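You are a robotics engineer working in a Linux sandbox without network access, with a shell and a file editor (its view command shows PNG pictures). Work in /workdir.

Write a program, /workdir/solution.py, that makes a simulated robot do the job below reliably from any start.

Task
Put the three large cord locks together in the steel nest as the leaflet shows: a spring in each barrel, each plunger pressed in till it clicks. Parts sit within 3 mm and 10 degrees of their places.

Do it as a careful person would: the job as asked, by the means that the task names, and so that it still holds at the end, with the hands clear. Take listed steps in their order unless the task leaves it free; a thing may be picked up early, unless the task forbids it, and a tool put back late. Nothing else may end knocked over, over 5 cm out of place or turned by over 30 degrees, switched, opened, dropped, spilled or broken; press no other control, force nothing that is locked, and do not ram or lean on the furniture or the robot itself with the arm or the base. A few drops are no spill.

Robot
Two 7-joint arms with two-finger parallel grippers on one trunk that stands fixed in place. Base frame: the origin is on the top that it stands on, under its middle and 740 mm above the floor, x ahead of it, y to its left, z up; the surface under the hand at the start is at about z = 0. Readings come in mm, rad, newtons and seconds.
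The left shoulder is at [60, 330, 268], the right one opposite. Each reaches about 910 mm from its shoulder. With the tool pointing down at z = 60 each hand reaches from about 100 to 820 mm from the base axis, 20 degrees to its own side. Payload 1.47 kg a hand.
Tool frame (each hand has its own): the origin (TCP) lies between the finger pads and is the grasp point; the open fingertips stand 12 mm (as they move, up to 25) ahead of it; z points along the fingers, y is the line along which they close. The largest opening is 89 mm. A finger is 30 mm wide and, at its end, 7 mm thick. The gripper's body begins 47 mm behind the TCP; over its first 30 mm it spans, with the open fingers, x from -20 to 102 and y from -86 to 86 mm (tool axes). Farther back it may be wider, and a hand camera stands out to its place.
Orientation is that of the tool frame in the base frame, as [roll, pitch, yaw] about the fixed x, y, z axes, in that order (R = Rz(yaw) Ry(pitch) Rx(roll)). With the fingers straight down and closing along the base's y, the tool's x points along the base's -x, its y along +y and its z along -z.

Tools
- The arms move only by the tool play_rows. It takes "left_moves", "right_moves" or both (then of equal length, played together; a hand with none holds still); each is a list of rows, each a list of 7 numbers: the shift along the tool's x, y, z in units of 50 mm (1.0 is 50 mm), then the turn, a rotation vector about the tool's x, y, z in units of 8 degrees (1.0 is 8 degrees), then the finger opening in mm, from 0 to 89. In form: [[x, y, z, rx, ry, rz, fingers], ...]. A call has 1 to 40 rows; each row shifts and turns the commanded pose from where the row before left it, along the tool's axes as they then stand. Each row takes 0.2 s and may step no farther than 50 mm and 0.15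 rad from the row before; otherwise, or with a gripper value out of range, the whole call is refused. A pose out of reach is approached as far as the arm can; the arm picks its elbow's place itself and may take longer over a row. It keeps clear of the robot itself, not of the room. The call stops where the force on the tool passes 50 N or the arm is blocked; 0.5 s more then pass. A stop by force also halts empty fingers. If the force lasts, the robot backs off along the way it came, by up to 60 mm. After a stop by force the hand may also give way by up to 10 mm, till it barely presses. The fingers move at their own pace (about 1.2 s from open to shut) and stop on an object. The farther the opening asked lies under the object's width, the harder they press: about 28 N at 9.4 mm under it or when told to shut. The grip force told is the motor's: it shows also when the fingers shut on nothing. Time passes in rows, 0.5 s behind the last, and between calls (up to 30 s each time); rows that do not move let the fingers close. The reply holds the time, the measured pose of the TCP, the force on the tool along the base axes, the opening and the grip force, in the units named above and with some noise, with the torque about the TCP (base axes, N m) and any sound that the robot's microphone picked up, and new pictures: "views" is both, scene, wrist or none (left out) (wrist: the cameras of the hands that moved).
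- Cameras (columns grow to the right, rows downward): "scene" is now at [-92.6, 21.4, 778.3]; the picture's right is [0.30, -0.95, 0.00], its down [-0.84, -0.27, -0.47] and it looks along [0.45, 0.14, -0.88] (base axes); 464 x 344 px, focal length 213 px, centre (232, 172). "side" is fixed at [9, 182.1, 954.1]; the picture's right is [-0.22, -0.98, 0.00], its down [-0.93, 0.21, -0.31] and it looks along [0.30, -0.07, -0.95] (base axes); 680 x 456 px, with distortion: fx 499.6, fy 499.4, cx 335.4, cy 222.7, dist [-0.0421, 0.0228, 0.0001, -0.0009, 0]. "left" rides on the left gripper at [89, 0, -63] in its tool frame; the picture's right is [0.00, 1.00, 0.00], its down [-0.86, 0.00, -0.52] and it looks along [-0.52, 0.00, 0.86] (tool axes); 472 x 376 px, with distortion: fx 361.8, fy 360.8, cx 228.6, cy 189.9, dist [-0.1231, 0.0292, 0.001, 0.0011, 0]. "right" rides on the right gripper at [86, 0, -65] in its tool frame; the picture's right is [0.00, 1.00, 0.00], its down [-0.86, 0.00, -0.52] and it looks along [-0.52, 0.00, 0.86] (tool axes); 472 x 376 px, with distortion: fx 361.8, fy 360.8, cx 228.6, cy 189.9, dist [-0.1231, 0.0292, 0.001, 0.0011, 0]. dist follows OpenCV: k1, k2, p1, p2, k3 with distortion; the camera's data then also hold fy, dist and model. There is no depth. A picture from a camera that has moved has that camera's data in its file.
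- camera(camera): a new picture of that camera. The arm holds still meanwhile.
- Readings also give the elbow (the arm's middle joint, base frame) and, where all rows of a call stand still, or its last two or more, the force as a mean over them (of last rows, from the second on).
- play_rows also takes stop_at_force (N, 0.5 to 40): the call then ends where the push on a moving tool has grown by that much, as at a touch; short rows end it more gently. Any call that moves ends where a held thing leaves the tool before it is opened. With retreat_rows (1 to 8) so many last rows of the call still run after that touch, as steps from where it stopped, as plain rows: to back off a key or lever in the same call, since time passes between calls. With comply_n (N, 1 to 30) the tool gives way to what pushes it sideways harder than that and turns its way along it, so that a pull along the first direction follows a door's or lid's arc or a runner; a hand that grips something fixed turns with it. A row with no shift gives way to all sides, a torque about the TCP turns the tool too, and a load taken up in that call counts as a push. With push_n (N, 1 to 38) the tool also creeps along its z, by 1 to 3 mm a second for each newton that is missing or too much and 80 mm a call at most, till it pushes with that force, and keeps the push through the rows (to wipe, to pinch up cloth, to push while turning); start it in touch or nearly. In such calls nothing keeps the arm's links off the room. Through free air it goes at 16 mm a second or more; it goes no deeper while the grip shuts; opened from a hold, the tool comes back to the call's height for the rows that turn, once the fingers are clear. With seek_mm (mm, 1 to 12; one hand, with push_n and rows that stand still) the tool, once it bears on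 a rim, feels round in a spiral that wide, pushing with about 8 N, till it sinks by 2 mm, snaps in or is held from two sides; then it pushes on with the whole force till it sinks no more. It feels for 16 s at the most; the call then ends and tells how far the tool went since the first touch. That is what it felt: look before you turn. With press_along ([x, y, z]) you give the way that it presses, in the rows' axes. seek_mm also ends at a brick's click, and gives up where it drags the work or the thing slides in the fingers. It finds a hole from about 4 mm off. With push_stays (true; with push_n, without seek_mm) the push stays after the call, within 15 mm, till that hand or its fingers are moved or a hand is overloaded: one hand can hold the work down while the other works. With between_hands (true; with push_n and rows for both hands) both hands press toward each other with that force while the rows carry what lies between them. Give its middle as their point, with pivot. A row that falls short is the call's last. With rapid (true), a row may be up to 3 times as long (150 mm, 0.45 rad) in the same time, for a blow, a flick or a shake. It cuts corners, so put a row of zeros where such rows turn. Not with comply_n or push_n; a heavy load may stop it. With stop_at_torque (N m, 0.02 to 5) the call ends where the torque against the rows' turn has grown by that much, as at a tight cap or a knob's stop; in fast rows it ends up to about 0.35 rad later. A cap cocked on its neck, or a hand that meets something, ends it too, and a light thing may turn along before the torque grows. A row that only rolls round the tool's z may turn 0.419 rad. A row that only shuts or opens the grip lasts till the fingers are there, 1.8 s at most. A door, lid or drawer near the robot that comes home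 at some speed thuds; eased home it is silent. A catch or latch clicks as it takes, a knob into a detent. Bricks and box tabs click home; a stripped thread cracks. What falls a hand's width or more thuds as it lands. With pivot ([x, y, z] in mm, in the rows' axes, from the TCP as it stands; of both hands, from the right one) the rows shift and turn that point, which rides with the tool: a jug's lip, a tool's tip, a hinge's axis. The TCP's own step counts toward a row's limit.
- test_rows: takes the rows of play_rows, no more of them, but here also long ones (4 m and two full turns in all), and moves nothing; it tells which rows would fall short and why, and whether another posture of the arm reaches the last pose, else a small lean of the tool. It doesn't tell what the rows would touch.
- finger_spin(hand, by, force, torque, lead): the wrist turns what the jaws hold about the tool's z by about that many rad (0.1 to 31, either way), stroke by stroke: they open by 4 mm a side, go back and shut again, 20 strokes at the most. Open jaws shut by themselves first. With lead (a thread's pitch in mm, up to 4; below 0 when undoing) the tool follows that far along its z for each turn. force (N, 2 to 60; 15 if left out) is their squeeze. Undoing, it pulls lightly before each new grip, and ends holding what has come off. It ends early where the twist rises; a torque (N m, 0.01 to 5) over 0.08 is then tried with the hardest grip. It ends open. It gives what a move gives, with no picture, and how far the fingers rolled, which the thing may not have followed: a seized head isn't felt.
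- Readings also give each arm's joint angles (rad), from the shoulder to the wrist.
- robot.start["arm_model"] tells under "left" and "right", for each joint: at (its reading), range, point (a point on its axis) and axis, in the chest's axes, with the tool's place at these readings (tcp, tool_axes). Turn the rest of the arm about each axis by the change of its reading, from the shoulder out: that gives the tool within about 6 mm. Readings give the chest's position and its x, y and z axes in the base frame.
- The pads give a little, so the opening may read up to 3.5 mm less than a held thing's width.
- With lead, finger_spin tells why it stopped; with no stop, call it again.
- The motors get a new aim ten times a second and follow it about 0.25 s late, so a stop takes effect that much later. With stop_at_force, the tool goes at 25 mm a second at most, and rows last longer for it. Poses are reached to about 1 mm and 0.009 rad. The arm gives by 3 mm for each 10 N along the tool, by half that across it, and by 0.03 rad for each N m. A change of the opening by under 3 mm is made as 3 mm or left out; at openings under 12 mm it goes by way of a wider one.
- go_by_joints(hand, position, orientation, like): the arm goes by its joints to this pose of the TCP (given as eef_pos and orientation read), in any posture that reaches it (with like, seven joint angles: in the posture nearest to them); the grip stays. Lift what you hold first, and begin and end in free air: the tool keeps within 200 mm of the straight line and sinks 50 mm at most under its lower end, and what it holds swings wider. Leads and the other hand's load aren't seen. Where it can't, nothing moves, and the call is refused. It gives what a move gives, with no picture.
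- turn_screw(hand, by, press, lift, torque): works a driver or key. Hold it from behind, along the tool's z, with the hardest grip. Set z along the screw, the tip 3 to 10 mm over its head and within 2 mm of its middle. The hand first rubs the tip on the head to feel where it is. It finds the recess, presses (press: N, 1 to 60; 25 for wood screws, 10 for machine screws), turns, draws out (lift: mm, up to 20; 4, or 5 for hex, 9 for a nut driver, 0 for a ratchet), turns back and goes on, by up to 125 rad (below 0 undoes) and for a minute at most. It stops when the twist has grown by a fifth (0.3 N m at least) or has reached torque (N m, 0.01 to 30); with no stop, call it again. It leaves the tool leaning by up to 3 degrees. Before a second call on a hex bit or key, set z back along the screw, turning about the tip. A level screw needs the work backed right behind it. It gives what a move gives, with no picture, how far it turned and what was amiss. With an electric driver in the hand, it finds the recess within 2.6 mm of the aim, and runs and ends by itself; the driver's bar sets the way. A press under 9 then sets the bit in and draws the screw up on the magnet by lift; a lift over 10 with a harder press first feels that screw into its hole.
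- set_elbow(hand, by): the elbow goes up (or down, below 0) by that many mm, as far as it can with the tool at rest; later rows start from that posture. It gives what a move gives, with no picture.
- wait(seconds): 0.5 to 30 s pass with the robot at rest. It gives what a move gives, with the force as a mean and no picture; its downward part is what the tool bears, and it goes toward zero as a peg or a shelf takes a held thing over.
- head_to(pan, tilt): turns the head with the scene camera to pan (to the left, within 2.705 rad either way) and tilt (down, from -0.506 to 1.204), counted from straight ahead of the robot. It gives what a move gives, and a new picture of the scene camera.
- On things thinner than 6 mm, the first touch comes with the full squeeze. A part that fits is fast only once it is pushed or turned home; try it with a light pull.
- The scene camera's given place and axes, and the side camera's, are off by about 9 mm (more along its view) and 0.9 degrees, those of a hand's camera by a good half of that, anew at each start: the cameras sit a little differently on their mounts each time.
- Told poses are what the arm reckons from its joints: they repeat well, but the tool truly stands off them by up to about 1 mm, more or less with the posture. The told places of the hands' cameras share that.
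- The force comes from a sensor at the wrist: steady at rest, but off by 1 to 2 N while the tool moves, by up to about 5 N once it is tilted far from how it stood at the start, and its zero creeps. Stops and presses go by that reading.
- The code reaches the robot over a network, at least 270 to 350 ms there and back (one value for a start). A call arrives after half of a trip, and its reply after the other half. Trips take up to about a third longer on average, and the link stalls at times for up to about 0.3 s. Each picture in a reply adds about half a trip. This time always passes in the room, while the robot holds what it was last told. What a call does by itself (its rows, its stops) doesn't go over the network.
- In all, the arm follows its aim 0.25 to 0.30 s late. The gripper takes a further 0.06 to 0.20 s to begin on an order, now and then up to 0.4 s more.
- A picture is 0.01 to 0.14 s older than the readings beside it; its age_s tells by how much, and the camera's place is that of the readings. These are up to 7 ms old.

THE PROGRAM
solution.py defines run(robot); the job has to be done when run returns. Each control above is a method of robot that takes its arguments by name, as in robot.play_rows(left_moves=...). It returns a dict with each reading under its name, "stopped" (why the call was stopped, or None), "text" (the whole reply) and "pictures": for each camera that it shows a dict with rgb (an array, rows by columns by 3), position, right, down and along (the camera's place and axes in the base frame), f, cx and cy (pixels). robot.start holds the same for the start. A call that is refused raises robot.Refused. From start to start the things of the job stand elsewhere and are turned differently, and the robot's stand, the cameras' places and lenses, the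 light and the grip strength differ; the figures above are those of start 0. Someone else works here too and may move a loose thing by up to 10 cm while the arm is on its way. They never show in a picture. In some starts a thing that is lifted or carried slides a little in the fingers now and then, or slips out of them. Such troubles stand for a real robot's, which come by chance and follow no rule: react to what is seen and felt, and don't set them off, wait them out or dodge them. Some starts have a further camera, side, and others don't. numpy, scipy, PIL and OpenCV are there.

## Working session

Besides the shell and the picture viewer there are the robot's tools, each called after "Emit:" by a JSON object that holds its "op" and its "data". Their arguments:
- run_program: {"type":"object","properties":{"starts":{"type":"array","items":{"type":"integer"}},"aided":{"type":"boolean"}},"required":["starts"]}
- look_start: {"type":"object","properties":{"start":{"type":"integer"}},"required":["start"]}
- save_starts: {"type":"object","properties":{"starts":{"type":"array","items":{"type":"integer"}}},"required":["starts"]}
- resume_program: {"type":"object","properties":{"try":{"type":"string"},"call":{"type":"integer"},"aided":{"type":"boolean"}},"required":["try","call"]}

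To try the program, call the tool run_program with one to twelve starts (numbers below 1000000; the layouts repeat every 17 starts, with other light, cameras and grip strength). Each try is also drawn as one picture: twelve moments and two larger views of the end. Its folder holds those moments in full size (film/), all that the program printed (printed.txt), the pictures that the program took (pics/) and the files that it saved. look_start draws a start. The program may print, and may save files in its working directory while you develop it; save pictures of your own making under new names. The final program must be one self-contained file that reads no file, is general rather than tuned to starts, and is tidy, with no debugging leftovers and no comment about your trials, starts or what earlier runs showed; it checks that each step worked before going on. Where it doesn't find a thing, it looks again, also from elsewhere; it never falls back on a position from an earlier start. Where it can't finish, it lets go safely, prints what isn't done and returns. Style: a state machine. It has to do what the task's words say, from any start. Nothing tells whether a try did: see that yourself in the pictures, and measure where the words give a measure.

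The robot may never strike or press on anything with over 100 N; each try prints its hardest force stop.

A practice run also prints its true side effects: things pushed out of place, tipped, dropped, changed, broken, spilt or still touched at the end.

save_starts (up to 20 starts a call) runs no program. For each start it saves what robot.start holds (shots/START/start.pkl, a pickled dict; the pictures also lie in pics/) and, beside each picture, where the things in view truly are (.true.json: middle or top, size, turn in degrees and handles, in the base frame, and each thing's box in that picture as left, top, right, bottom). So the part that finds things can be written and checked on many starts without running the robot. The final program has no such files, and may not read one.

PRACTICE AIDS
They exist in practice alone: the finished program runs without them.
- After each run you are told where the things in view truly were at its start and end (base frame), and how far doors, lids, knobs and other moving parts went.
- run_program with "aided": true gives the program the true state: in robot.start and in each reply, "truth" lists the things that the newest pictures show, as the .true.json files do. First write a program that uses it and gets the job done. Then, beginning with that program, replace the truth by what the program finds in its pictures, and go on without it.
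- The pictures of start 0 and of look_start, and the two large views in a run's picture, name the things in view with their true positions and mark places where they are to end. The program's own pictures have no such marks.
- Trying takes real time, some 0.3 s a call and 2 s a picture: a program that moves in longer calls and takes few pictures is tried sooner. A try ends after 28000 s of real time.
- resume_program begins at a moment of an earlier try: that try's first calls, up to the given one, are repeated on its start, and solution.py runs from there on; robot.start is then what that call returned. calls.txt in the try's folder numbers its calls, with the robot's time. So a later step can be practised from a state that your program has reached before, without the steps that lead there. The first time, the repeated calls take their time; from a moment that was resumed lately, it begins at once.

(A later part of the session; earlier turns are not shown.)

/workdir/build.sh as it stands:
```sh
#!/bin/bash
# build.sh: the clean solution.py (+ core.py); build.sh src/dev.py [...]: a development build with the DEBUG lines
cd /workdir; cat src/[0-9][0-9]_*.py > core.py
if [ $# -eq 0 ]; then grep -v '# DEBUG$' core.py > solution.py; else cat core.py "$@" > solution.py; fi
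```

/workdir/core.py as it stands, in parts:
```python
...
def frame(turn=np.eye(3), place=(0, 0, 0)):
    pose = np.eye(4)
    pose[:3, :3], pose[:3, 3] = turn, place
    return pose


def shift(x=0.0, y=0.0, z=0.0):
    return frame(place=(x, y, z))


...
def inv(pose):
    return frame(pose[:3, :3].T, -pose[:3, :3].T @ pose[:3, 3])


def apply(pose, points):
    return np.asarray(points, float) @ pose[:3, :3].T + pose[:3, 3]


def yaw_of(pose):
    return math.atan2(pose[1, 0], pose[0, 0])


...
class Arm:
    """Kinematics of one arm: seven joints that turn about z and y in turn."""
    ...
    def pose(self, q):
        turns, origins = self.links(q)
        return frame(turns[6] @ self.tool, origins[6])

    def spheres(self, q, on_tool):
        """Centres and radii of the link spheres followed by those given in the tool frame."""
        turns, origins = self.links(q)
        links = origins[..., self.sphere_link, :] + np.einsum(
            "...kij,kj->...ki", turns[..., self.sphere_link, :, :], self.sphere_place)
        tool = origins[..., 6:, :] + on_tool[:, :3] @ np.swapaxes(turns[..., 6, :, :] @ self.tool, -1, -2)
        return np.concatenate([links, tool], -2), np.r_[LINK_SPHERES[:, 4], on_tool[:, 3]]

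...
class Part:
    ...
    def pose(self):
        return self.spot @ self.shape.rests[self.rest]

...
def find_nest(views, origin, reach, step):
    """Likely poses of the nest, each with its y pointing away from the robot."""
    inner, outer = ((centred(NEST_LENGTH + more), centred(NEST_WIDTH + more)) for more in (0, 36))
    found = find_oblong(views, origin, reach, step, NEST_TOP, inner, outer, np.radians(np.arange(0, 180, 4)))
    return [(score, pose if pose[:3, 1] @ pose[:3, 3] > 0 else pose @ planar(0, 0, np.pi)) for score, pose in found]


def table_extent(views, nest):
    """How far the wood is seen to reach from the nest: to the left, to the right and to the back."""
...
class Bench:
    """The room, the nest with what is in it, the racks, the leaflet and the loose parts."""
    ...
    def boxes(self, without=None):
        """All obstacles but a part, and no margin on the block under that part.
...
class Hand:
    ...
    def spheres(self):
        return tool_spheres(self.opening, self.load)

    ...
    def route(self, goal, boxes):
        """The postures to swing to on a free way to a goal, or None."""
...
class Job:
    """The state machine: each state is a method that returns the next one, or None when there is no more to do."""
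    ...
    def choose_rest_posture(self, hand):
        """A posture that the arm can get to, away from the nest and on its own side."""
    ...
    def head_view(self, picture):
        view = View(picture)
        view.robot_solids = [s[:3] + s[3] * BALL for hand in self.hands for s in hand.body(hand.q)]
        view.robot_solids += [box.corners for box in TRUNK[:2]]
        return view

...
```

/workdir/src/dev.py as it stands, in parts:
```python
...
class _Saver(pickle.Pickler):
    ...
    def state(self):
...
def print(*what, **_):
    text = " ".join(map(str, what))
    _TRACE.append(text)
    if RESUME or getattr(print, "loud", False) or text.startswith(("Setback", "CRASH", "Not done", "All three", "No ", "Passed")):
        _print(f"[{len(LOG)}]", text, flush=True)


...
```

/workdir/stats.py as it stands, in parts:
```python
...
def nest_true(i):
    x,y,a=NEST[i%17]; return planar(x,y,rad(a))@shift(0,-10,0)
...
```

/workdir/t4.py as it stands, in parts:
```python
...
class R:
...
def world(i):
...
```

```bash
cd /workdir && cat > t67.py <<'EOF'
"""Wall estimates from the head's first picture, in the true nest's frame."""
from t4 import *
import os
for i in sorted(int(d) for d in os.listdir('shots') if d.isdigit()):
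    s=pickle.load(open(f'shots/{i}/start.pkl','rb')); r=R(); r.start=s
    job=Job(r); views=[job.head_view(s['pictures']['scene'])]
    found=[n for sc,n in find_nest(views,shift(350),600,4) if sc>0.2]
    if not found: print(i,'none'); continue
    nest=found[0]; ext=table_extent(views,nest); d=inv(nest_true(i))@nest
    print(i,i%17,'nest',nest_true(i)[:2,3].round(),round(np.degrees(yaw_of(nest_true(i)))),'err',d[:2,3].round(),round(np.degrees(yaw_of(d)),1),ext)
EOF
python3 t67.py
```

```text
0 0 nest [358. 125.] -90 err [  1. -12.] -2.0 (np.int64(-620), np.int64(620), np.int64(400))
1 1 nest [ 258. -175.] -90 err [9. 8.] 2.0 (np.int64(-610), np.int64(630), np.int64(390))
2 2 nest [ 377. -154.] -45 err [22. 13.] 1.0 (np.int64(-620), np.int64(640), np.int64(400))
3 3 nest [ 377. -154.] -45 err [ 5. -9.] 1.0 (np.int64(-620), np.int64(630), np.int64(400))
4 4 nest [ 258. -175.] -90 err [17. -8.] -2.0 (np.int64(-620), np.int64(620), np.int64(390))
5 5 nest [258. 125.] -90 err [1. 8.] -2.0 (np.int64(-580), np.int64(610), np.int64(400))
6 6 nest [ 377. -154.] -45 err [-0.  8.] 1.0 (np.int64(-610), np.int64(610), np.int64(380))
7 7 nest [358. 125.] -90 err [ 9. 32.] -2.0 (np.int64(-620), np.int64(620), np.int64(410))
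8 8 nest [ 377. -154.] -45 err [  5. -15.] 1.0 (np.int64(-620), np.int64(630), np.int64(390))
9 9 nest [358. 125.] -90 err [1. 4.] -2.0 (np.int64(-630), np.int64(610), np.int64(390))
10 10 nest [ 377. -154.] -45 err [-17.  -4.] 1.0 (np.int64(-630), np.int64(620), np.int64(410))
11 11 nest [358. 125.] -90 err [ 5. -4.] -2.0 (np.int64(-620), np.int64(620), np.int64(410))
12 12 nest [358. 125.] -90 err [1. 0.] -2.0 (np.int64(-590), np.int64(610), np.int64(400))
13 13 nest [358. 125.] -90 err [9. 4.] -2.0 (np.int64(-630), np.int64(620), np.int64(400))
14 14 nest [ 377. -154.] -45 err [ 8. 22.] 1.0 (np.int64(-610), np.int64(630), np.int64(390))
15 15 nest [ 377. -154.] -45 err [-6. -9.] 1.0 (np.int64(-620), np.int64(610), np.int64(400))
16 16 nest [ 308. -225.] -90 err [ 7. -6.] 2.0 (np.int64(-610), np.int64(610), np.int64(380))
17 0 nest [358. 125.] -90 err [13. 12.] 2.0 (np.int64(-620), np.int64(630), np.int64(400))
18 1 nest [ 258. -175.] -90 err [13.  4.] -2.0 (np.int64(-620), np.int64(620), np.int64(400))
19 2 nest [ 377. -154.] -45 err [8. 5.] 1.0 (np.int64(-610), np.int64(640), np.int64(400))
20 3 nest [ 377. -154.] -45 err [ 5. -4.] 1.0 (np.int64(-610), np.int64(620), np.int64(400))
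21 4 nest [ 258. -175.] -90 err [-3.  0.] 2.0 (np.int64(-610), np.int64(600), np.int64(400))
22 5 nest [258. 125.] -90 err [-7.  8.] 2.0 (np.int64(-610), np.int64(620), np.int64(400))
23 6 nest [ 377. -154.] -45 err [5. 2.] 1.0 (np.int64(-600), np.int64(620), np.int64(390))
24 7 nest [358. 125.] -90 err [  9. -12.] -2.0 (np.int64(-610), np.int64(610), np.int64(390))
25 8 nest [ 377. -154.] -45 err [-9. -1.] 1.0 (np.int64(-630), np.int64(610), np.int64(390))
26 9 nest [358. 125.] -90 err [ -7. -12.] 2.0 (np.int64(-610), np.int64(610), np.int64(400))
27 10 nest [ 377. -154.] -45 err [19. -1.] 1.0 (np.int64(-620), np.int64(620), np.int64(390))
28 11 nest [358. 125.] -90 err [5. 4.] 2.0 (np.int64(-620), np.int64(640), np.int64(400))
29 12 nest [358. 125.] -90 err [-3.  0.] 2.0 (np.int64(-610), np.int64(620), np.int64(390))
30 13 nest [358. 125.] -90 err [5. 8.] -2.0 (np.int64(-630), np.int64(620), np.int64(400))
31 14 nest [ 377. -154.] -45 err [2. 5.] 1.0 (np.int64(-630), np.int64(630), np.int64(400))
32 15 nest [ 377. -154.] -45 err [-17.  13.] 1.0 (np.int64(-540), np.int64(630), np.int64(400))
33 16 nest [ 308. -225.] -90 err [-13. -10.] -2.0 (np.int64(-640), np.int64(620), np.int64(380))
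34 0 nest [358. 125.] -90 err [ 9. 12.] 2.0 (np.int64(-600), np.int64(630), np.int64(390))
35 1 nest [ 258. -175.] -90 err [ 1. 24.] 2.0 (np.int64(-630), np.int64(650), np.int64(400))
36 2 nest [ 377. -154.] -45 err [-3. 10.] 1.0 (np.int64(-610), np.int64(640), np.int64(400))
273 1 nest [ 258. -175.] -90 err [-11.  -8.] 2.0 (np.int64(-620), np.int64(610), np.int64(380))
275 3 nest [ 377. -154.] -45 err [ 2. -7.] -3.0 (np.int64(-540), np.int64(600), np.int64(390))
```

```bash
cd /workdir && cat runs/045_start275/printed.txt; sed -n 1,60p runs/045_start275/calls.txt | cut -c1-260; cat runs/047_start275/solution.py | tail -20; cat runs/047_start275/printed.txt runs/048_start275/printed.txt
```

```text
Setback in approach: the left hand did not arrive: stopped (left hand): the force on the tool passed its limit at 54 N (the readings are from after the stop); the commanded pose is now the measured one
All three cord locks are together.
1 1.8 s play_rows
2 3.0 s play_rows
3 6.5 s go_by_joints
4 10.3 s go_by_joints
5 10.8 s camera
6 13.4 s go_by_joints
7 14.0 s camera
8 16.4 s go_by_joints
9 16.9 s camera
10 19.8 s go_by_joints
11 20.2 s camera
12 22.8 s go_by_joints
13 24.9 s play_rows
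14 25.3 s camera
15 30.9 s go_by_joints
16 33.4 s go_by_joints
17 35.3 s go_by_joints
18 35.8 s camera
19 40.2 s go_by_joints
20 42.2 s play_rows
21 42.7 s camera
22 49.3 s go_by_joints
23 50.4 s play_rows
24 50.8 s camera
25 52.9 s play_rows
26 55.8 s play_rows
27 57.6 s play_rows
28 59.4 s play_rows
29 61.1 s go_by_joints
30 61.5 s camera
31 63.3 s play_rows
32 68.8 s play_rows
33 70.1 s play_rows
34 71.7 s play_rows
35 72.9 s play_rows
36 73.3 s camera
37 77.7 s go_by_joints
38 79.2 s play_rows
39 79.6 s camera
40 81.5 s play_rows
41 84.5 s play_rows
42 86.2 s play_rows
43 87.9 s play_rows
44 91.4 s go_by_joints
45 91.8 s camera
46 93.7 s play_rows
47 98.9 s play_rows
48 100.4 s play_rows
49 101.8 s play_rows
50 102.9 s play_rows
51 103.4 s camera
52 107.0 s go_by_joints
53 108.2 s play_rows
54 108.8 s camera
55 110.6 s play_rows
56 113.6 s play_rows
57 115.1 s play_rows
58 116.8 s play_rows
59 119.8 s go_by_joints
60 120.3 s camera
import pickle
def run(robot):
    pickle.dump(dict(robot.start), open("state.pkl", "wb"))
    for k, v in robot.start.items():
        if "joint" in k or "eef" in k or "orient" in k or "width" in k or "force" in k or "torque" in k or k=="text": print(k, str(v)[:700])
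    robot.call = None
    robot.camera(camera="scene")
text time_s: 179.7
left_eef_pos: [362.1, 351.4, 524.7]
left_orientation: [-2.679, -0.269, -0.794]
left_force: [-8.7, -2.6, 2.6]
left_ft_torque: [0.34, -0.71, 0.48]
left_gripper_width: 59.5
left_grip_force: 0.4
left_joint angles: [0.183, -0.815, -0.047, 2.019, -0.248, 1.449, -0.62]
left_elbow: [-113.9, 364.9, 507.0]
right_eef_pos: [370.3, -442.4, 480.0]
right_orientation: [-3.14, -0.002, -1.99]
right_force: [0.1, 0.1, -0.1]
right_ft_torque: [-0.02, 0.02, 0.0]
right_gripper_width: 24.4
right_grip_force: 0.0
right_joint angles: [-0.291, -0.367, -0.037, 1.667, -0.016, 1.84, 1.66]
right_elbow: [6.0, -315.8, 560.0]
chest position: [0.0, 0.2, 267.8]
chest axes: [[1.0, 0.0001, 0.0001], [-0.0001, 1.0, 0.0
left_eef_pos [362.1, 351.4, 524.7]
left_orientation [-2.679, -0.269, -0.794]
left_force [-8.7, -2.6, 2.6]
left_ft_torque [0.34, -0.71, 0.48]
left_gripper_width 59.5
left_grip_force 0.4
left_joint angles [0.183, -0.815, -0.047, 2.019, -0.248, 1.449, -0.62]
right_eef_pos [370.3, -442.4, 480.0]
right_orientation [-3.14, -0.002, -1.99]
right_force [0.1, 0.1, -0.1]
right_ft_torque [-0.02, 0.02, 0.0]
right_gripper_width 24.4
right_grip_force 0.0
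right_joint angles [-0.291, -0.367, -0.037, 1.667, -0.016, 1.84, 1.66]
text time_s: 177.3
left_eef_pos: [421.1, 219.4, 516.2]
left_orientation: [-2.733, -0.565, -0.721]
left_force: [-0.2, 0.4, 0.4]
left_ft_torque: [-0.04, 0.01, -0.04]
left_gripper_width: 59.5
left_grip_force: 0.1
left_joint angles: [0.696, -0.73, -0.138, 2.087, -0.447, 1.187, 0.007]
left_elbow: [-54.9, 435.9, 521.0]
right_eef_pos: [370.0, -442.8, 479.9]
right_orientation: [-3.14, -0.002, -1.991]
right_force: [0.1, 0.1, -0.1]
right_ft_torque: [-0.01, 0.01, 0.0]
right_gripper_width: 24.4
right_grip_force: 0.0
right_joint angles: [-0.291, -0.367, -0.038, 1.667, -0.016, 1.84, 1.66]
right_elbow: [6.0, -315.8, 560.0]
chest position: [0.0, 0.1, 267.8]
chest axes: [[1.0, 0.0001, 0.0], [-0.0001, 1.0, 0.0], [
left_eef_pos [421.1, 219.4, 516.2]
left_orientation [-2.733, -0.565, -0.721]
left_force [-0.2, 0.4, 0.4]
left_ft_torque [-0.04, 0.01, -0.04]
left_gripper_width 59.5
left_grip_force 0.1
left_joint angles [0.696, -0.73, -0.138, 2.087, -0.447, 1.187, 0.007]
right_eef_pos [370.0, -442.8, 479.9]
right_orientation [-3.14, -0.002, -1.991]
right_force [0.1, 0.1, -0.1]
right_ft_torque [-0.01, 0.01, 0.0]
right_gripper_width 24.4
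right_grip_force 0.0
right_joint angles [-0.291, -0.367, -0.038, 1.667, -0.016, 1.84, 1.66]
```

```bash
cd /workdir && cat > t68.py <<'EOF'
from t4 import *
np.set_printoptions(precision=2,suppress=True,linewidth=200)
import json
s=pickle.load(open('shots/275/start.pkl','rb')); r=R(); r.start=s
from PIL import Image
import glob
print(sorted(glob.glob('runs/045_start275/pics/*'))[:6])
job=Job(r); views=[job.head_view(s['pictures']['scene'])]
nest=[n for sc,n in find_nest(views,shift(350),600,4) if sc>0.2][0]
job.bench=b=Bench(nest,table_extent(views,nest))
h=job.hands[0]; h.readings['left_gripper_width']=88.8
for x in job.hands: x.rest_posture=job.choose_rest_posture(x); print(x.rest_posture,x.arm.pose(x.rest_posture)[:3,3])
_,_,b2=world(3); b2.extent=b.extent
a=pickle.load(open('runs/048_start275/state.pkl','rb')); c=pickle.load(open('runs/047_start275/state.pkl','rb'))
h.readings.update(a)
print('route',h.route(h.rest_posture,b2.boxes()))
def back(q):
    cs,rs=h.arm.spheres(q,h.spheres); p=apply(inv(b2.nest),cs); return (p[:,1]+rs).max()
q0=h.q
for goal in h.route(h.rest_posture,b2.boxes()):
    for t in np.linspace(0,1,11): q=q0+t*(goal-q0); print(round(t,1),q,h.arm.pose(q)[:3,3],round(back(q)))
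    q0=goal
print(np.array(c['left_joint angles']),back(np.array(c['left_joint angles'])))
EOF
python3 t68.py; sed -n 85,100p runs/045_start275/calls.txt
```

```text
['runs/045_start275/pics/000_left.json', 'runs/045_start275/pics/000_left.png', 'runs/045_start275/pics/000_right.json', 'runs/045_start275/pics/000_right.png', 'runs/045_start275/pics/000_scene.json', 'runs/045_start275/pics/000_scene.png']
[ 0.   -0.63 -0.    1.85 -0.    1.92 -1.64] [299.87 330.12 480.  ]
[-0.29 -0.36 -0.04  1.66 -0.02  1.84  1.66] [ 370.23 -442.74  480.  ]
route [array([ 0.35, -0.93, -0.07,  1.97, -0.22,  1.56, -0.82]), array([ 0.  , -0.63, -0.  ,  1.85, -0.  ,  1.92, -1.64])]
0.0 [ 0.7  -0.73 -0.14  2.09 -0.45  1.19  0.01] [420.44 219.74 516.72] 345
0.1 [ 0.66 -0.75 -0.13  2.08 -0.42  1.22 -0.08] [412.98 234.18 521.82] 350
0.2 [ 0.63 -0.77 -0.12  2.06 -0.4   1.26 -0.16] [404.62 247.82 526.66] 354
0.3 [ 0.59 -0.79 -0.12  2.05 -0.38  1.3  -0.24] [395.42 260.62 531.26] 356
0.4 [ 0.56 -0.81 -0.11  2.04 -0.36  1.33 -0.32] [385.43 272.54 535.61] 358
0.5 [ 0.52 -0.83 -0.1   2.03 -0.34  1.37 -0.4 ] [374.73 283.54 539.71] 358
0.6 [ 0.49 -0.85 -0.1   2.02 -0.31  1.41 -0.49] [363.36 293.61 543.57] 357
0.7 [ 0.45 -0.87 -0.09  2.   -0.29  1.45 -0.57] [351.4  302.72 547.18] 355
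0.8 [ 0.42 -0.89 -0.08  1.99 -0.27  1.48 -0.65] [338.91 310.84 550.55] 352
0.9 [ 0.38 -0.91 -0.08  1.98 -0.25  1.52 -0.73] [325.93 317.97 553.67] 348
1.0 [ 0.35 -0.93 -0.07  1.97 -0.22  1.56 -0.82] [312.55 324.1  556.53] 342
0.0 [ 0.35 -0.93 -0.07  1.97 -0.22  1.56 -0.82] [312.55 324.1  556.53] 342
0.1 [ 0.31 -0.9  -0.06  1.96 -0.2   1.59 -0.9 ] [312.38 324.79 547.39] 343
0.2 [ 0.28 -0.87 -0.06  1.94 -0.18  1.63 -0.98] [311.91 325.5  538.5 ] 345
0.3 [ 0.25 -0.84 -0.05  1.93 -0.16  1.67 -1.06] [311.15 326.21 529.88] 346
0.4 [ 0.21 -0.81 -0.04  1.92 -0.13  1.7  -1.15] [310.13 326.9  521.57] 346
0.5 [ 0.18 -0.78 -0.04  1.91 -0.11  1.74 -1.23] [308.86 327.56 513.61] 347
0.6 [ 0.14 -0.75 -0.03  1.9  -0.09  1.78 -1.31] [307.38 328.18 506.02] 347
0.7 [ 0.11 -0.72 -0.02  1.88 -0.07  1.81 -1.39] [305.71 328.75 498.84] 347
0.8 [ 0.07 -0.69 -0.02  1.87 -0.05  1.85 -1.48] [303.88 329.26 492.09] 346
0.9 [ 0.04 -0.66 -0.01  1.86 -0.02  1.89 -1.56] [301.92 329.72 485.8 ] 345
1.0 [ 0.   -0.63 -0.    1.85 -0.    1.92 -1.64] [299.87 330.12 480.  ] 344
[ 0.18 -0.81 -0.05  2.02 -0.25  1.45 -0.62] 395.4804525886361
85 170.4 s play_rows
86 170.8 s camera
87 174.1 s go_by_joints
88 177.3 s go_by_joints
89 179.7 s go_by_joints
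90 181.1 s wait
91 182.4 s play_rows
92 185.5 s go_by_joints
93 188.6 s go_by_joints
94 190.0 s play_rows
95 190.4 s camera
96 192.1 s play_rows
97 196.1 s play_rows
98 197.7 s play_rows
99 199.5 s play_rows
100 202.6 s go_by_joints
```

```bash
cd /workdir && cmp runs/045_start275/pics/000_scene.png shots/275/pics/000_scene.png; cp core.py solution.py && cat >> solution.py <<'EOF'

def run(robot):
    import pickle
    np.set_printoptions(precision=3, suppress=True, linewidth=160)
    s = pickle.load(open('/workdir/shots/275/start.pkl', 'rb'))
    arm = Arm(s, 'left')
    q = np.array([0.35, -0.93, -0.07, 1.97, -0.22, 1.56, -0.82])
    goal = arm.pose(q)
    r = robot.go_by_joints(hand='left', position=goal[:3, 3].tolist(), like=q.tolist(), orientation=Rotation.from_matrix(goal[:3, :3]).as_euler("xyz").tolist())
    print(r['text'][:900])
EOF
ls runs/045_start275 -d; head -3 runs/045_start275/calls.txt
```

```text
runs/045_start275
1 1.8 s play_rows
2 3.0 s play_rows
3 6.5 s go_by_joints
```

Emit:
{"op": "resume_program", "data": {"try": "045_start275", "call": 88}}

```text
start 275: the program ran to its end; ended at 180 s after 1 calls; force stops 0; side effects: none; picture: runs/050_start275/film.png
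truly, at the start (base frame, mm): large lock barrel middle [261.0, -151.0, 18.0], turned -155.0 degrees; large lock spring middle [481.0, -383.0, 7.0], turned 108.0 degrees; large lock barrel middle [379.0, -41.0, 18.0], turned -158.0 degrees; large lock spring middle [502.0, -151.0, 7.0], turned 25.0 degrees; large lock barrel middle [454.0, -145.0, 18.0], turned 154.0 degrees; large lock spring middle [654.0, -272.0, 7.0], turned 32.0 degrees; large lock plunger middle [378.0, -346.0, 6.0], turned -147.0 degrees; large lock plunger middle [387.0, -264.0, 6.0], turned -152.0 degrees; large lock plunger middle [326.0, -156.0, 6.0], turned -33.0 degrees; leaflet middle [569.0, 26.0, 133.0], turned -44.0 degrees; plunger rack middle [518.0, -281.0, 9.0], turned -45.0 degrees; barrel rack middle [250.0, -12.0, 9.0], turned -45.0 degrees
truly, at the end (base frame, mm): large lock barrel middle [406.0, -183.0, 24.0], turned -45.0 degrees; large lock spring middle [481.0, -383.0, 7.0], turned 108.0 degrees; large lock barrel middle [377.0, -153.0, 24.0], turned -46.0 degrees; large lock spring middle [348.0, -123.0, 17.0], turned 163.0 degrees; large lock barrel middle [347.0, -124.0, 24.0], turned 135.0 degrees; large lock spring middle [654.0, -272.0, 7.0], turned 32.0 degrees; large lock plunger middle [378.0, -346.0, 6.0], turned -147.0 degrees; large lock plunger middle [387.0, -264.0, 6.0], turned -152.0 degrees; large lock plunger middle [326.0, -156.0, 6.0], turned -33.0 degrees
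time_s: 179.6
left_eef_pos: [311.8, 323.1, 554.6]
left_orientation: [-2.639, -0.258, -1.124]
left_force: [0.4, 0.5, 0.0]
left_ft_torque: [-0.05, 0.04, -0.05]
left_gripper_width: 59.5
left_grip_force: 0.0
left_joint angles: [0.351, -0.932, -0.073, 1.97, -0.216, 1.559, -0.824]
left_elbow: [-129.9, 403.8, 484.9]
right_eef_pos: [370.0, -442.8, 479.9]
right_orientation: [-3.14, -0.002, -1.991]
right_force: [0.1, 0.1, 0.0]
right_ft_torque: [-0.02, 0.01, 0.0]
right_gripper_width: 24.4
right_grip_force: 0.2
right_joint angles: [-0.291, -0.367, -0.038, 1.667, -0.016, 1.84, 1.66]
right_elbow: [6.0, -315.8, 560.0]
chest position: [0.0, 0.1, 267.8]
chest axes: [[1.0, 0.0001, 0.0], [-0.0001, 1.0, 0.0], [0.0, 0.0, 1.0]]
head pan, tilt: [-0.375, 0.96]
```

```bash
cd /workdir && cat > solution.py <<'EOF'
import pickle
def run(robot):
    pickle.dump(dict(robot.start), open("state.pkl", "wb"))
    for k, v in robot.start.items():
        if k.startswith("left") and ("joint" in k or "eef" in k or "width" in k): print(k, str(v)[:700])
EOF
```

```text
(no output)
```

Emit:
{"op": "resume_program", "data": {"try": "045_start275", "call": 86}}

```text
start 275: the program ran to its end; ended at 171 s after 0 calls; force stops 0; side effects: none; picture: runs/051_start275/film.png
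truly, at the start (base frame, mm): large lock barrel middle [261.0, -151.0, 18.0], turned -155.0 degrees; large lock spring middle [481.0, -383.0, 7.0], turned 108.0 degrees; large lock barrel middle [379.0, -41.0, 18.0], turned -158.0 degrees; large lock spring middle [502.0, -151.0, 7.0], turned 25.0 degrees; large lock barrel middle [454.0, -145.0, 18.0], turned 154.0 degrees; large lock spring middle [654.0, -272.0, 7.0], turned 32.0 degrees; large lock plunger middle [378.0, -346.0, 6.0], turned -147.0 degrees; large lock plunger middle [387.0, -264.0, 6.0], turned -152.0 degrees; large lock plunger middle [326.0, -156.0, 6.0], turned -33.0 degrees; leaflet middle [569.0, 26.0, 133.0], turned -44.0 degrees; plunger rack middle [518.0, -281.0, 9.0], turned -45.0 degrees; barrel rack middle [250.0, -12.0, 9.0], turned -45.0 degrees
truly, at the end (base frame, mm): large lock barrel middle [406.0, -183.0, 24.0], turned -45.0 degrees; large lock spring middle [481.0, -383.0, 7.0], turned 108.0 degrees; large lock barrel middle [377.0, -153.0, 24.0], turned -46.0 degrees; large lock spring middle [348.0, -123.0, 17.0], turned 163.0 degrees; large lock barrel middle [347.0, -124.0, 24.0], turned 135.0 degrees; large lock spring middle [654.0, -272.0, 7.0], turned 32.0 degrees; large lock plunger middle [378.0, -346.0, 6.0], turned -147.0 degrees; large lock plunger middle [387.0, -264.0, 6.0], turned -152.0 degrees; large lock plunger middle [326.0, -156.0, 6.0], turned -33.0 degrees; barrel rack middle [250.0, -12.0, 9.0], turned -45.0 degrees; plunger rack middle [518.0, -281.0, 9.0], turned -45.0 degrees; leaflet middle [569.0, 26.0, 133.0], turned -44.0 degrees
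left_eef_pos [307.8, -113.6, 106.3]
left_gripper_width 59.5
left_joint angles [1.417, 0.182, -0.278, 2.314, -0.923, 0.464, 1.686]
```

Emit:
{"op": "resume_program", "data": {"try": "045_start275", "call": 87}}

```text
start 275: the program ran to its end; ended at 174 s after 0 calls; force stops 0; side effects: none; picture: runs/052_start275/film.png
truly, at the start (base frame, mm): large lock barrel middle [261.0, -151.0, 18.0], turned -155.0 degrees; large lock spring middle [481.0, -383.0, 7.0], turned 108.0 degrees; large lock barrel middle [379.0, -41.0, 18.0], turned -158.0 degrees; large lock spring middle [502.0, -151.0, 7.0], turned 25.0 degrees; large lock barrel middle [454.0, -145.0, 18.0], turned 154.0 degrees; large lock spring middle [654.0, -272.0, 7.0], turned 32.0 degrees; large lock plunger middle [378.0, -346.0, 6.0], turned -147.0 degrees; large lock plunger middle [387.0, -264.0, 6.0], turned -152.0 degrees; large lock plunger middle [326.0, -156.0, 6.0], turned -33.0 degrees; leaflet middle [569.0, 26.0, 133.0], turned -44.0 degrees; plunger rack middle [518.0, -281.0, 9.0], turned -45.0 degrees; barrel rack middle [250.0, -12.0, 9.0], turned -45.0 degrees
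truly, at the end (base frame, mm): large lock barrel middle [406.0, -183.0, 24.0], turned -45.0 degrees; large lock spring middle [481.0, -383.0, 7.0], turned 108.0 degrees; large lock barrel middle [377.0, -153.0, 24.0], turned -46.0 degrees; large lock spring middle [348.0, -123.0, 17.0], turned 163.0 degrees; large lock barrel middle [347.0, -124.0, 24.0], turned 135.0 degrees; large lock spring middle [654.0, -272.0, 7.0], turned 32.0 degrees; large lock plunger middle [378.0, -346.0, 6.0], turned -147.0 degrees; large lock plunger middle [387.0, -264.0, 6.0], turned -152.0 degrees; large lock plunger middle [326.0, -156.0, 6.0], turned -33.0 degrees; barrel rack middle [250.0, -12.0, 9.0], turned -45.0 degrees; leaflet middle [569.0, 26.0, 133.0], turned -44.0 degrees; plunger rack middle [518.0, -281.0, 9.0], turned -45.0 degrees
left_eef_pos [311.0, -132.0, 354.3]
left_gripper_width 59.5
left_joint angles [1.463, -0.323, -0.316, 2.313, -0.934, 0.478, 1.688]
```

Emit:
{"op": "resume_program", "data": {"try": "045_start275", "call": 93}}

```text
start 275: the program ran to its end; ended at 189 s after 0 calls; force stops 1, the hardest at 50 N; side effects: none; picture: runs/053_start275/film.png
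truly, at the start (base frame, mm): large lock barrel middle [261.0, -151.0, 18.0], turned -155.0 degrees; large lock spring middle [481.0, -383.0, 7.0], turned 108.0 degrees; large lock barrel middle [379.0, -41.0, 18.0], turned -158.0 degrees; large lock spring middle [502.0, -151.0, 7.0], turned 25.0 degrees; large lock barrel middle [454.0, -145.0, 18.0], turned 154.0 degrees; large lock spring middle [654.0, -272.0, 7.0], turned 32.0 degrees; large lock plunger middle [378.0, -346.0, 6.0], turned -147.0 degrees; large lock plunger middle [387.0, -264.0, 6.0], turned -152.0 degrees; large lock plunger middle [326.0, -156.0, 6.0], turned -33.0 degrees; leaflet middle [569.0, 26.0, 133.0], turned -44.0 degrees; plunger rack middle [518.0, -281.0, 9.0], turned -45.0 degrees; barrel rack middle [250.0, -12.0, 9.0], turned -45.0 degrees
truly, at the end (base frame, mm): large lock barrel middle [406.0, -183.0, 24.0], turned -45.0 degrees; large lock spring middle [481.0, -383.0, 7.0], turned 108.0 degrees; large lock barrel middle [377.0, -153.0, 24.0], turned -46.0 degrees; large lock barrel middle [347.0, -124.0, 24.0], turned 135.0 degrees; large lock spring middle [654.0, -272.0, 7.0], turned 32.0 degrees; large lock plunger middle [378.0, -346.0, 6.0], turned -147.0 degrees; large lock plunger middle [387.0, -264.0, 6.0], turned -152.0 degrees; large lock plunger middle [326.0, -156.0, 6.0], turned -33.0 degrees; plunger rack middle [518.0, -281.0, 9.0], turned -45.0 degrees; leaflet middle [569.0, 26.0, 133.0], turned -44.0 degrees; barrel rack middle [250.0, -12.0, 9.0], turned -45.0 degrees
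left_eef_pos [300.0, 330.0, 479.8]
left_gripper_width 59.5
left_joint angles [0.023, -0.632, -0.01, 1.85, -0.009, 1.925, -1.628]
```

```bash
cd /workdir && ./build.sh && md5sum solution.py
```

```text
e54827e11735665e0aa4df20f924dfe5  solution.py
```

```bash
cd /workdir && cat > t69.py <<'EOF'
import pickle,glob,numpy as np
np.set_printoptions(precision=2,suppress=True,linewidth=200)
rows=[]
for f in sorted(glob.glob('runs/0[234]*/log.pkl')):
    try: start,log=pickle.load(open(f,'rb'))
    except Exception as e: continue
    rd=dict(start)
    for k,(n,a,r) in enumerate(log):
        if isinstance(r,str): continue
        if n=='go_by_joints' and 'like' in a:
            s=a['hand']; q0=np.array(rd[s+'_joint angles']); q=np.array(r[s+'_joint angles']); like=np.array(a['like'])
            rows.append((f.split('/')[1],k+1,s,q0,like,q,r['time_s']-rd['time_s'],r['stopped'],r['text']))
        rd.update({x:y for x,y in r.items() if x!='pictures'})
pickle.dump(rows,open('/tmp/swings.pkl','wb'))
print(len(rows))
seen=set()
for f,k,s,q0,like,q,dt,st,tx in rows:
    if np.abs(q-like).max()>0.08 and (f[4:],k) not in seen:
        seen.add((f[4:],k)); print(f,k,s,q0,like,q-like,round(dt,1),(st or '')[:40])
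print(np.percentile([r[4][1] for r in rows],[0,0.5,1,2,5,10,50]))
EOF
python3 t69.py | tail -60; python3 -c "
import pickle; s=pickle.load(open('/workdir/shots/275/start.pkl','rb')); print(s['arm_model']['left']['range'], s['arm_model']['right']['range'])"
```

```text
038_start118 350 left [-0.07 -0.36  0.05  1.66  0.02  1.84 -1.66] [ 0.41 -0.04  0.23  1.9   0.26  1.41 -1.92] [-0.12 -0.    0.12  0.    0.01  0.   -0.01] 2.3 
038_start118 353 left [ 0.85  0.29  0.45  2.13  0.48  0.98 -2.17] [ 0.39 -0.04  0.25  1.89  0.25  1.41 -1.92] [ 0.1   0.   -0.1   0.   -0.01 -0.    0.  ] 11.6 
038_start118 404 right [ 0.81 -0.8   0.03  2.27 -0.25  1.75  1.74] [ 2.36 -1.23  0.02  2.87 -0.5   1.65  1.84] [-0.1  -0.01  0.06  0.01  0.05 -0.04 -0.08] 2.6 
038_start118 408 left [-0.08 -0.37  0.06  1.67  0.02  1.84 -1.66] [ 0.38 -0.01  0.19  1.84  0.23  1.45 -1.95] [-0.14 -0.    0.13  0.    0.   -0.   -0.  ] 2.4 
038_start118 420 left [ 0.68  0.21  0.72  2.26 -0.2   0.73 -0.02] [ 0.87 -0.04  0.23  2.2   0.22  0.99 -0.91] [-0.15 -0.01  0.15  0.    0.   -0.   -0.  ] 2.1 
038_start118 448 left [-0.06 -0.36  0.04  1.67  0.02  1.84 -1.66] [ 0.39  0.04  0.12  1.76  0.21  1.51 -1.99] [-0.15  0.01  0.16 -0.   -0.01  0.    0.01] 1.5 
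040_start208 185 right [ 1.36  0.44 -0.46  2.15 -0.39  1.38  2.65] [ 0.93 -0.09 -0.26  2.34 -0.09  1.29  1.48] [ 0.08 -0.   -0.08  0.   -0.01  0.    0.01] 2.6 
042_start208 149 right [ 2.59 -0.39 -0.38  3.04 -0.86  1.5   2.85] [ 1.47 -0.72 -0.34  2.92 -0.68  1.77  2.83] [-0.09  0.02  0.09  0.    0.02 -0.04 -0.04] 2.7 
042_start208 203 right [-0.07  0.38  1.09  2.5  -0.45  1.6  -2.03] [-0.02  0.02  0.81  2.53 -0.22  1.47 -1.29] [-0.15  0.01  0.15 -0.   -0.01  0.    0.01] 2.1 
043_start216 61 left [ 0.24 -0.1  -0.03  2.38  0.    0.75 -0.16] [ 0.75 -0.11 -0.06  2.5  -0.01  0.75 -0.88] [-0.09  0.    0.09  0.    0.01 -0.   -0.  ] 2.7 
043_start216 89 left [ 0.36 -0.21  0.14  2.68  0.05  0.67 -1.11] [ 0.42 -0.05 -0.32  2.5   0.58  1.   -2.38] [-0.12  0.    0.12 -0.    0.    0.01 -0.  ] 3.3 
043_start216 93 right [-0.33 -0.52  0.24  2.16  0.12  1.49 -1.76] [ 0.03  0.03  0.1   1.94  0.32  1.59 -2.34] [-0.15 -0.    0.15  0.   -0.   -0.    0.  ] 2.5 
043_start216 117 right [ 0.46  0.11 -0.07  2.4   0.01  0.63 -1.46] [ 0.36  0.19 -0.14  2.27  0.51  0.87 -2.24] [-0.1  -0.    0.1   0.   -0.03 -0.01  0.02] 2.7 
043_start216 182 right [ 1.21  0.3  -0.05  2.13  0.02  0.71  1.16] [ 1.4   0.13 -0.32  2.33  1.13  0.7  -0.73] [-0.13 -0.01  0.14  0.   -0.01 -0.02  0.01] 3.2 
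043_start216 183 right [ 1.26  0.12 -0.18  2.33  1.12  0.68 -0.72] [ 1.59  0.2  -0.59  2.52  2.24  0.69 -2.62] [-0.08 -0.01  0.09  0.    0.01 -0.01 -0.03] 3.2 
043_start217 7 left [ 0.78 -0.73  0.09  2.55 -0.42  1.01  1.06] [ 1.55  0.03 -0.36  1.86 -0.56  1.12  1.44] [-0.17 -0.    0.17  0.   -0.   -0.    0.  ] 3.4 
043_start217 20 right [ 1.1   0.4  -0.11  1.84  0.06  0.9  -0.6 ] [ 0.53 -0.07  0.05  1.94  0.2   1.05 -1.18] [ 0.13 -0.   -0.12  0.   -0.01 -0.    0.  ] 6.5 
043_start217 68 left [ 0.58  0.36  0.11  2.04  0.73  0.79 -1.95] [ 0.53  0.05 -0.07  1.85  0.56  1.32 -1.8 ] [-0.1  -0.    0.1   0.   -0.   -0.01  0.  ] 2.4 
043_start218 186 right [ 0.01 -0.13  0.24  2.24 -0.12  1.23 -1.72] [ 0.79  0.05 -0.12  2.39 -0.52  0.97 -0.8 ] [-0.24  0.    0.24  0.   -0.02  0.    0.01] 2.2 
043_start218 205 right [-0.67  0.3   0.65  2.4   0.47  1.28 -2.66] [ 0.02  0.02  0.3   2.24  0.21  1.3  -1.38] [-0.33  0.    0.34 -0.   -0.01 -0.    0.01] 2.5 
043_start219 94 right [ 0.56 -0.15  0.15  2.56 -0.44  0.7  -0.54] [ 0.75  0.01 -0.04  2.52  0.    0.61 -0.14] [-0.19  0.    0.19 -0.   -0.01  0.    0.01] 1.5 
043_start219 100 right [ 0.72 -0.08 -0.21  2.63  0.64  0.59 -1.86] [ 0.25  0.02  0.46  2.52 -0.01  0.61 -0.1 ] [ 0.5   0.   -0.5  -0.    0.02  0.   -0.01] 4.0 
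043_start219 113 right [ 0.76 -0.17 -0.11  2.64 -0.03  0.66 -1.68] [ 0.18  0.05  0.08  2.39  0.53  1.07 -2.44] [ 0.2   0.   -0.2   0.    0.01  0.   -0.01] 2.0 
043_start219 152 right [ 0.04  0.19  0.05  2.19  0.43  1.16 -2.52] [ 0.28  0.1   0.05  2.31 -0.7   0.96  0.02] [ 0.1   0.   -0.1  -0.    0.02 -0.   -0.01] 5.0 
043_start219 169 right [ 0.58  0.26  0.09  2.09 -0.08  1.29 -0.07] [ 0.63 -0.2  -0.    2.62 -0.    0.72 -0.16] [-0.08 -0.    0.09  0.    0.02 -0.   -0.01] 1.8 
043_start220 113 left [ 1.33  0.34 -0.09  2.12 -0.89  0.41  1.5 ] [ 0.63 -0.01 -0.03  1.89 -0.44  1.13 -0.08] [ 0.2 -0.  -0.2  0.   0.  -0.   0. ] 4.3 
043_start220 133 left [-0.07 -0.36  0.05  1.66  0.01  1.84 -1.66] [ 0.58  0.09 -0.    1.29 -0.15  1.47 -0.12] [-0.12  0.    0.13 -0.   -0.02  0.    0.01] 3.0 
043_start220 151 left [ 1.28  0.43  0.01  2.06  0.28  0.33 -0.52] [ 0.61  0.03  0.03  1.86  0.15  1.09 -1.09] [ 0.18  0.   -0.18 -0.    0.01  0.   -0.01] 2.1 
043_start220 181 right [ 0.53 -0.74  0.    2.83  0.01  0.75  0.53] [ 0.65  0.09 -0.94  2.41 -0.22  1.32  2.64] [-0.11 -0.01  0.1   0.   -0.01 -0.    0.01] 3.5 
043_start220 240 right [ 0.74  0.33  0.11  1.53  0.52  1.16 -1.43] [-0.03 -0.11 -0.    2.03  0.38  0.91 -0.99] [ 0.12 -0.   -0.12  0.01 -0.01 -0.01  0.01] 2.8 
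043_start220 246 right [-0.37 -0.27  0.14  2.14  0.45  1.16 -1.43] [ 0.17 -0.03  0.3   1.92  0.47  1.19 -1.52] [-0.16 -0.    0.16 -0.    0.    0.01 -0.  ] 2.5 
043_start220 249 right [ 0.69  0.21  0.48  1.7   0.48  1.24 -1.61] [ 0.47  0.02 -0.14  2.39  0.45  1.15 -2.56] [-0.1   0.    0.11 -0.   -0.   -0.    0.01] 3.9 
043_start220 254 right [-0.01 -0.45 -0.36  2.58  0.32  1.16 -2.64] [ 0.96 -0.13 -0.15  2.24 -0.6   1.    2.26] [-0.12  0.    0.12  0.    0.01 -0.01 -0.01] 6.5 
043_start220 271 right [-0.18 -0.36 -0.16  2.4  -0.63  0.94  2.38] [ 0.36  0.06 -0.09  1.82 -0.51  1.09  2.34] [-0.11  0.01  0.12 -0.01 -0.01  0.01  0.01] 1.8 
043_start220 276 right [ 0.9   0.49 -0.02  1.25 -0.4   1.23  2.29] [ 0.19 -0.04 -0.04  1.9  -0.44  1.15  2.42] [ 0.09 -0.   -0.09  0.    0.   -0.   -0.  ] 2.0 
043_start224 97 right [-0.29 -0.36 -0.04  1.67 -0.01  1.84  1.66] [-0.17  0.1   0.04  2.41 -0.01  0.63 -0.12] [ 0.08  0.   -0.08 -0.    0.01  0.   -0.01] 3.0 
043_start224 100 right [-0.09  0.1  -0.04  2.4   0.    0.64 -0.13] [-0.39 -0.01  0.12  2.58  0.72  0.5  -1.68] [ 0.16  0.   -0.16 -0.   -0.   -0.    0.  ] 3.7 
043_start224 139 right [ 0.05  0.19  0.04  2.19  0.44  1.17 -2.52] [ 0.26 -0.13 -0.    2.54 -0.43  1.02 -0.  ] [-0.08  0.    0.08  0.    0.01 -0.01 -0.01] 5.1 
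043_start225 141 right [ 1.01  0.2  -0.12  2.09  0.12  1.44  1.59] [ 0.4  -0.06  0.15  2.47  0.28  1.18  0.38] [ 0.12 -0.   -0.12  0.   -0.01 -0.    0.01] 2.4 
043_start225 206 left [-0.07 -0.36  0.04  1.67  0.02  1.84 -1.66] [ 0.59  0.08  0.07  1.77  0.18  1.17 -1.3 ] [-0.13  0.    0.14 -0.   -0.02  0.    0.01] 2.0 
043_start225 227 right [-0.29 -0.36 -0.04  1.67 -0.02  1.84  1.66] [-0.2   0.06  0.66  2.07 -0.34  1.78 -0.56] [ 0.15 -0.   -0.15 -0.    0.01 -0.   -0.01] 3.6 
043_start236 30 left [ 0.87  0.4   0.03  1.85 -0.01  0.89  0.05] [ 0.98 -0.11 -0.17  2.33  0.52  0.48 -0.92] [-0.09 -0.    0.09  0.    0.02  0.   -0.01] 2.3 
043_start236 60 left [ 0.57  0.26  0.16  2.33  1.82  0.47 -2.38] [ 0.97  0.27  0.01  1.84  0.63  0.94 -1.64] [-0.09  0.    0.1   0.   -0.03 -0.01  0.02] 2.5 
043_start236 121 right [ 0.36 -0.15  0.36  2.56 -0.46  0.71 -0.5 ] [ 0.23  0.01  0.48  2.52 -0.01  0.61 -0.08] [ 0.13  0.   -0.13 -0.    0.01  0.   -0.01] 1.5 
043_start236 124 right [ 0.36  0.01  0.35  2.52 -0.    0.61 -0.09] [ 0.75 -0.08 -0.23  2.63  0.64  0.59 -1.86] [-0.11  0.    0.1  -0.    0.01  0.01 -0.01] 3.8 
043_start236 127 right [ 0.64 -0.08 -0.13  2.63  0.66  0.59 -1.87] [ 0.47  0.02  0.24  2.52 -0.01  0.61 -0.14] [ 0.21  0.   -0.21 -0.    0.   -0.   -0.  ] 3.8 
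043_start236 140 right [ 0.69 -0.16 -0.04  2.64 -0.02  0.66 -1.69] [ 0.15  0.05  0.11  2.39  0.53  1.06 -2.44] [ 0.19  0.   -0.19 -0.    0.01  0.01 -0.01] 1.9 
043_start236 194 right [ 0.58  0.26  0.09  2.09 -0.08  1.3  -0.07] [ 0.64 -0.19 -0.01  2.62 -0.    0.71 -0.16] [-0.08  0.    0.08 -0.    0.02  0.01 -0.02] 1.8 
043_start236 262 right [ 0.56  0.5  -0.4   1.87  0.25  0.83  2.6 ] [ 0.5   0.22 -0.15  2.08  0.11  0.75  0.4 ] [ 0.08  0.2  -0.2  -0.16  0.04  0.06  1.6 ] 2.0 stopped (right hand): the held thing lef
043_start237 40 left [ 1.24 -0.32  0.17  2.3  -0.02  0.66  0.62] [ 1.29  0.18  0.13  2.3  -0.04  0.66  0.64] [-0.09  0.01  0.09 -0.   -0.03 -0.    0.02] 1.6 
043_start237 105 left [ 1.31  0.34 -0.08  2.11 -0.89  0.42  1.5 ] [ 0.69 -0.01 -0.07  1.89 -0.46  1.13 -0.06] [ 0.14  0.   -0.14 -0.    0.   -0.   -0.  ] 4.1 
043_start237 125 left [ 0.09 -0.36 -0.07  1.67 -0.02  1.84 -1.61] [ 0.67  0.09 -0.07  1.29 -0.16  1.47 -0.1 ] [-0.15 -0.    0.17  0.01 -0.02 -0.    0.01] 2.9 
043_start237 143 left [ 1.27  0.43  0.03  2.06  0.25  0.33 -0.51] [ 0.67  0.03 -0.01  1.86  0.12  1.09 -1.06] [ 0.13  0.   -0.13 -0.    0.01  0.   -0.  ] 3.0 
043_start237 174 right [ 0.53 -0.95  0.01  2.84  0.02  0.75  0.53] [ 2.08 -0.   -1.45  2.65  0.23  1.42  2.66] [-0.13  0.01  0.13  0.    0.    0.   -0.01] 3.4 
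043_start242 29 left [ 0.98  0.3   0.2   1.98  0.23  0.86 -1.72] [ 1.1   0.08 -0.08  2.28  0.22  0.53 -0.61] [-0.12 -0.    0.12  0.   -0.02  0.    0.01] 2.4 
043_start242 30 left [ 0.98  0.08  0.04  2.28  0.2   0.53 -0.59] [ 1.15  0.12 -0.01  2.3   0.23  0.49 -0.62] [-0.12  0.    0.12 -0.   -0.03  0.    0.03] 1.2 
043_start242 238 right [-0.42 -0.37  0.05  1.67  0.02  1.84  1.62] [-0.27  0.06  0.71  2.07 -0.32  1.78 -0.58] [ 0.15 -0.   -0.15 -0.    0.    0.   -0.01] 3.6 
046_start273 16 left [ 0.16 -0.37 -0.11  1.66 -0.04  1.84 -1.6 ] [ 0.57  0.09 -0.04  1.6   0.17  1.58 -1.94] [-0.14  0.    0.15 -0.   -0.01  0.    0.01] 2.4 
046_start275 229 left [ 1.05  0.6  -0.09  1.51  0.06  1.04  1.72] [ 0.53 -0.14 -0.05  1.68  0.03  1.48  0.04] [ 0.1  -0.   -0.09  0.   -0.01 -0.    0.01] 3.0 
[-1.59 -1.31 -1.19 -1.01 -0.81 -0.63  0.08]
[[-3.05433, 3.05433], [-2.02458, 2.05949], [-3.05433, 3.05433], [-0.05236, 3.15905], [-3.05433, 3.05433], [-1.65806, 3.10669], [-3.05433, 3.05433]] [[-3.05433, 3.05433], [-2.02458, 2.05949], [-3.05433, 3.05433], [-0.05236, 3.15905], [-3.05433, 3.05433], [-1.65806, 3.10669], [-3.05433, 3.05433]]
```

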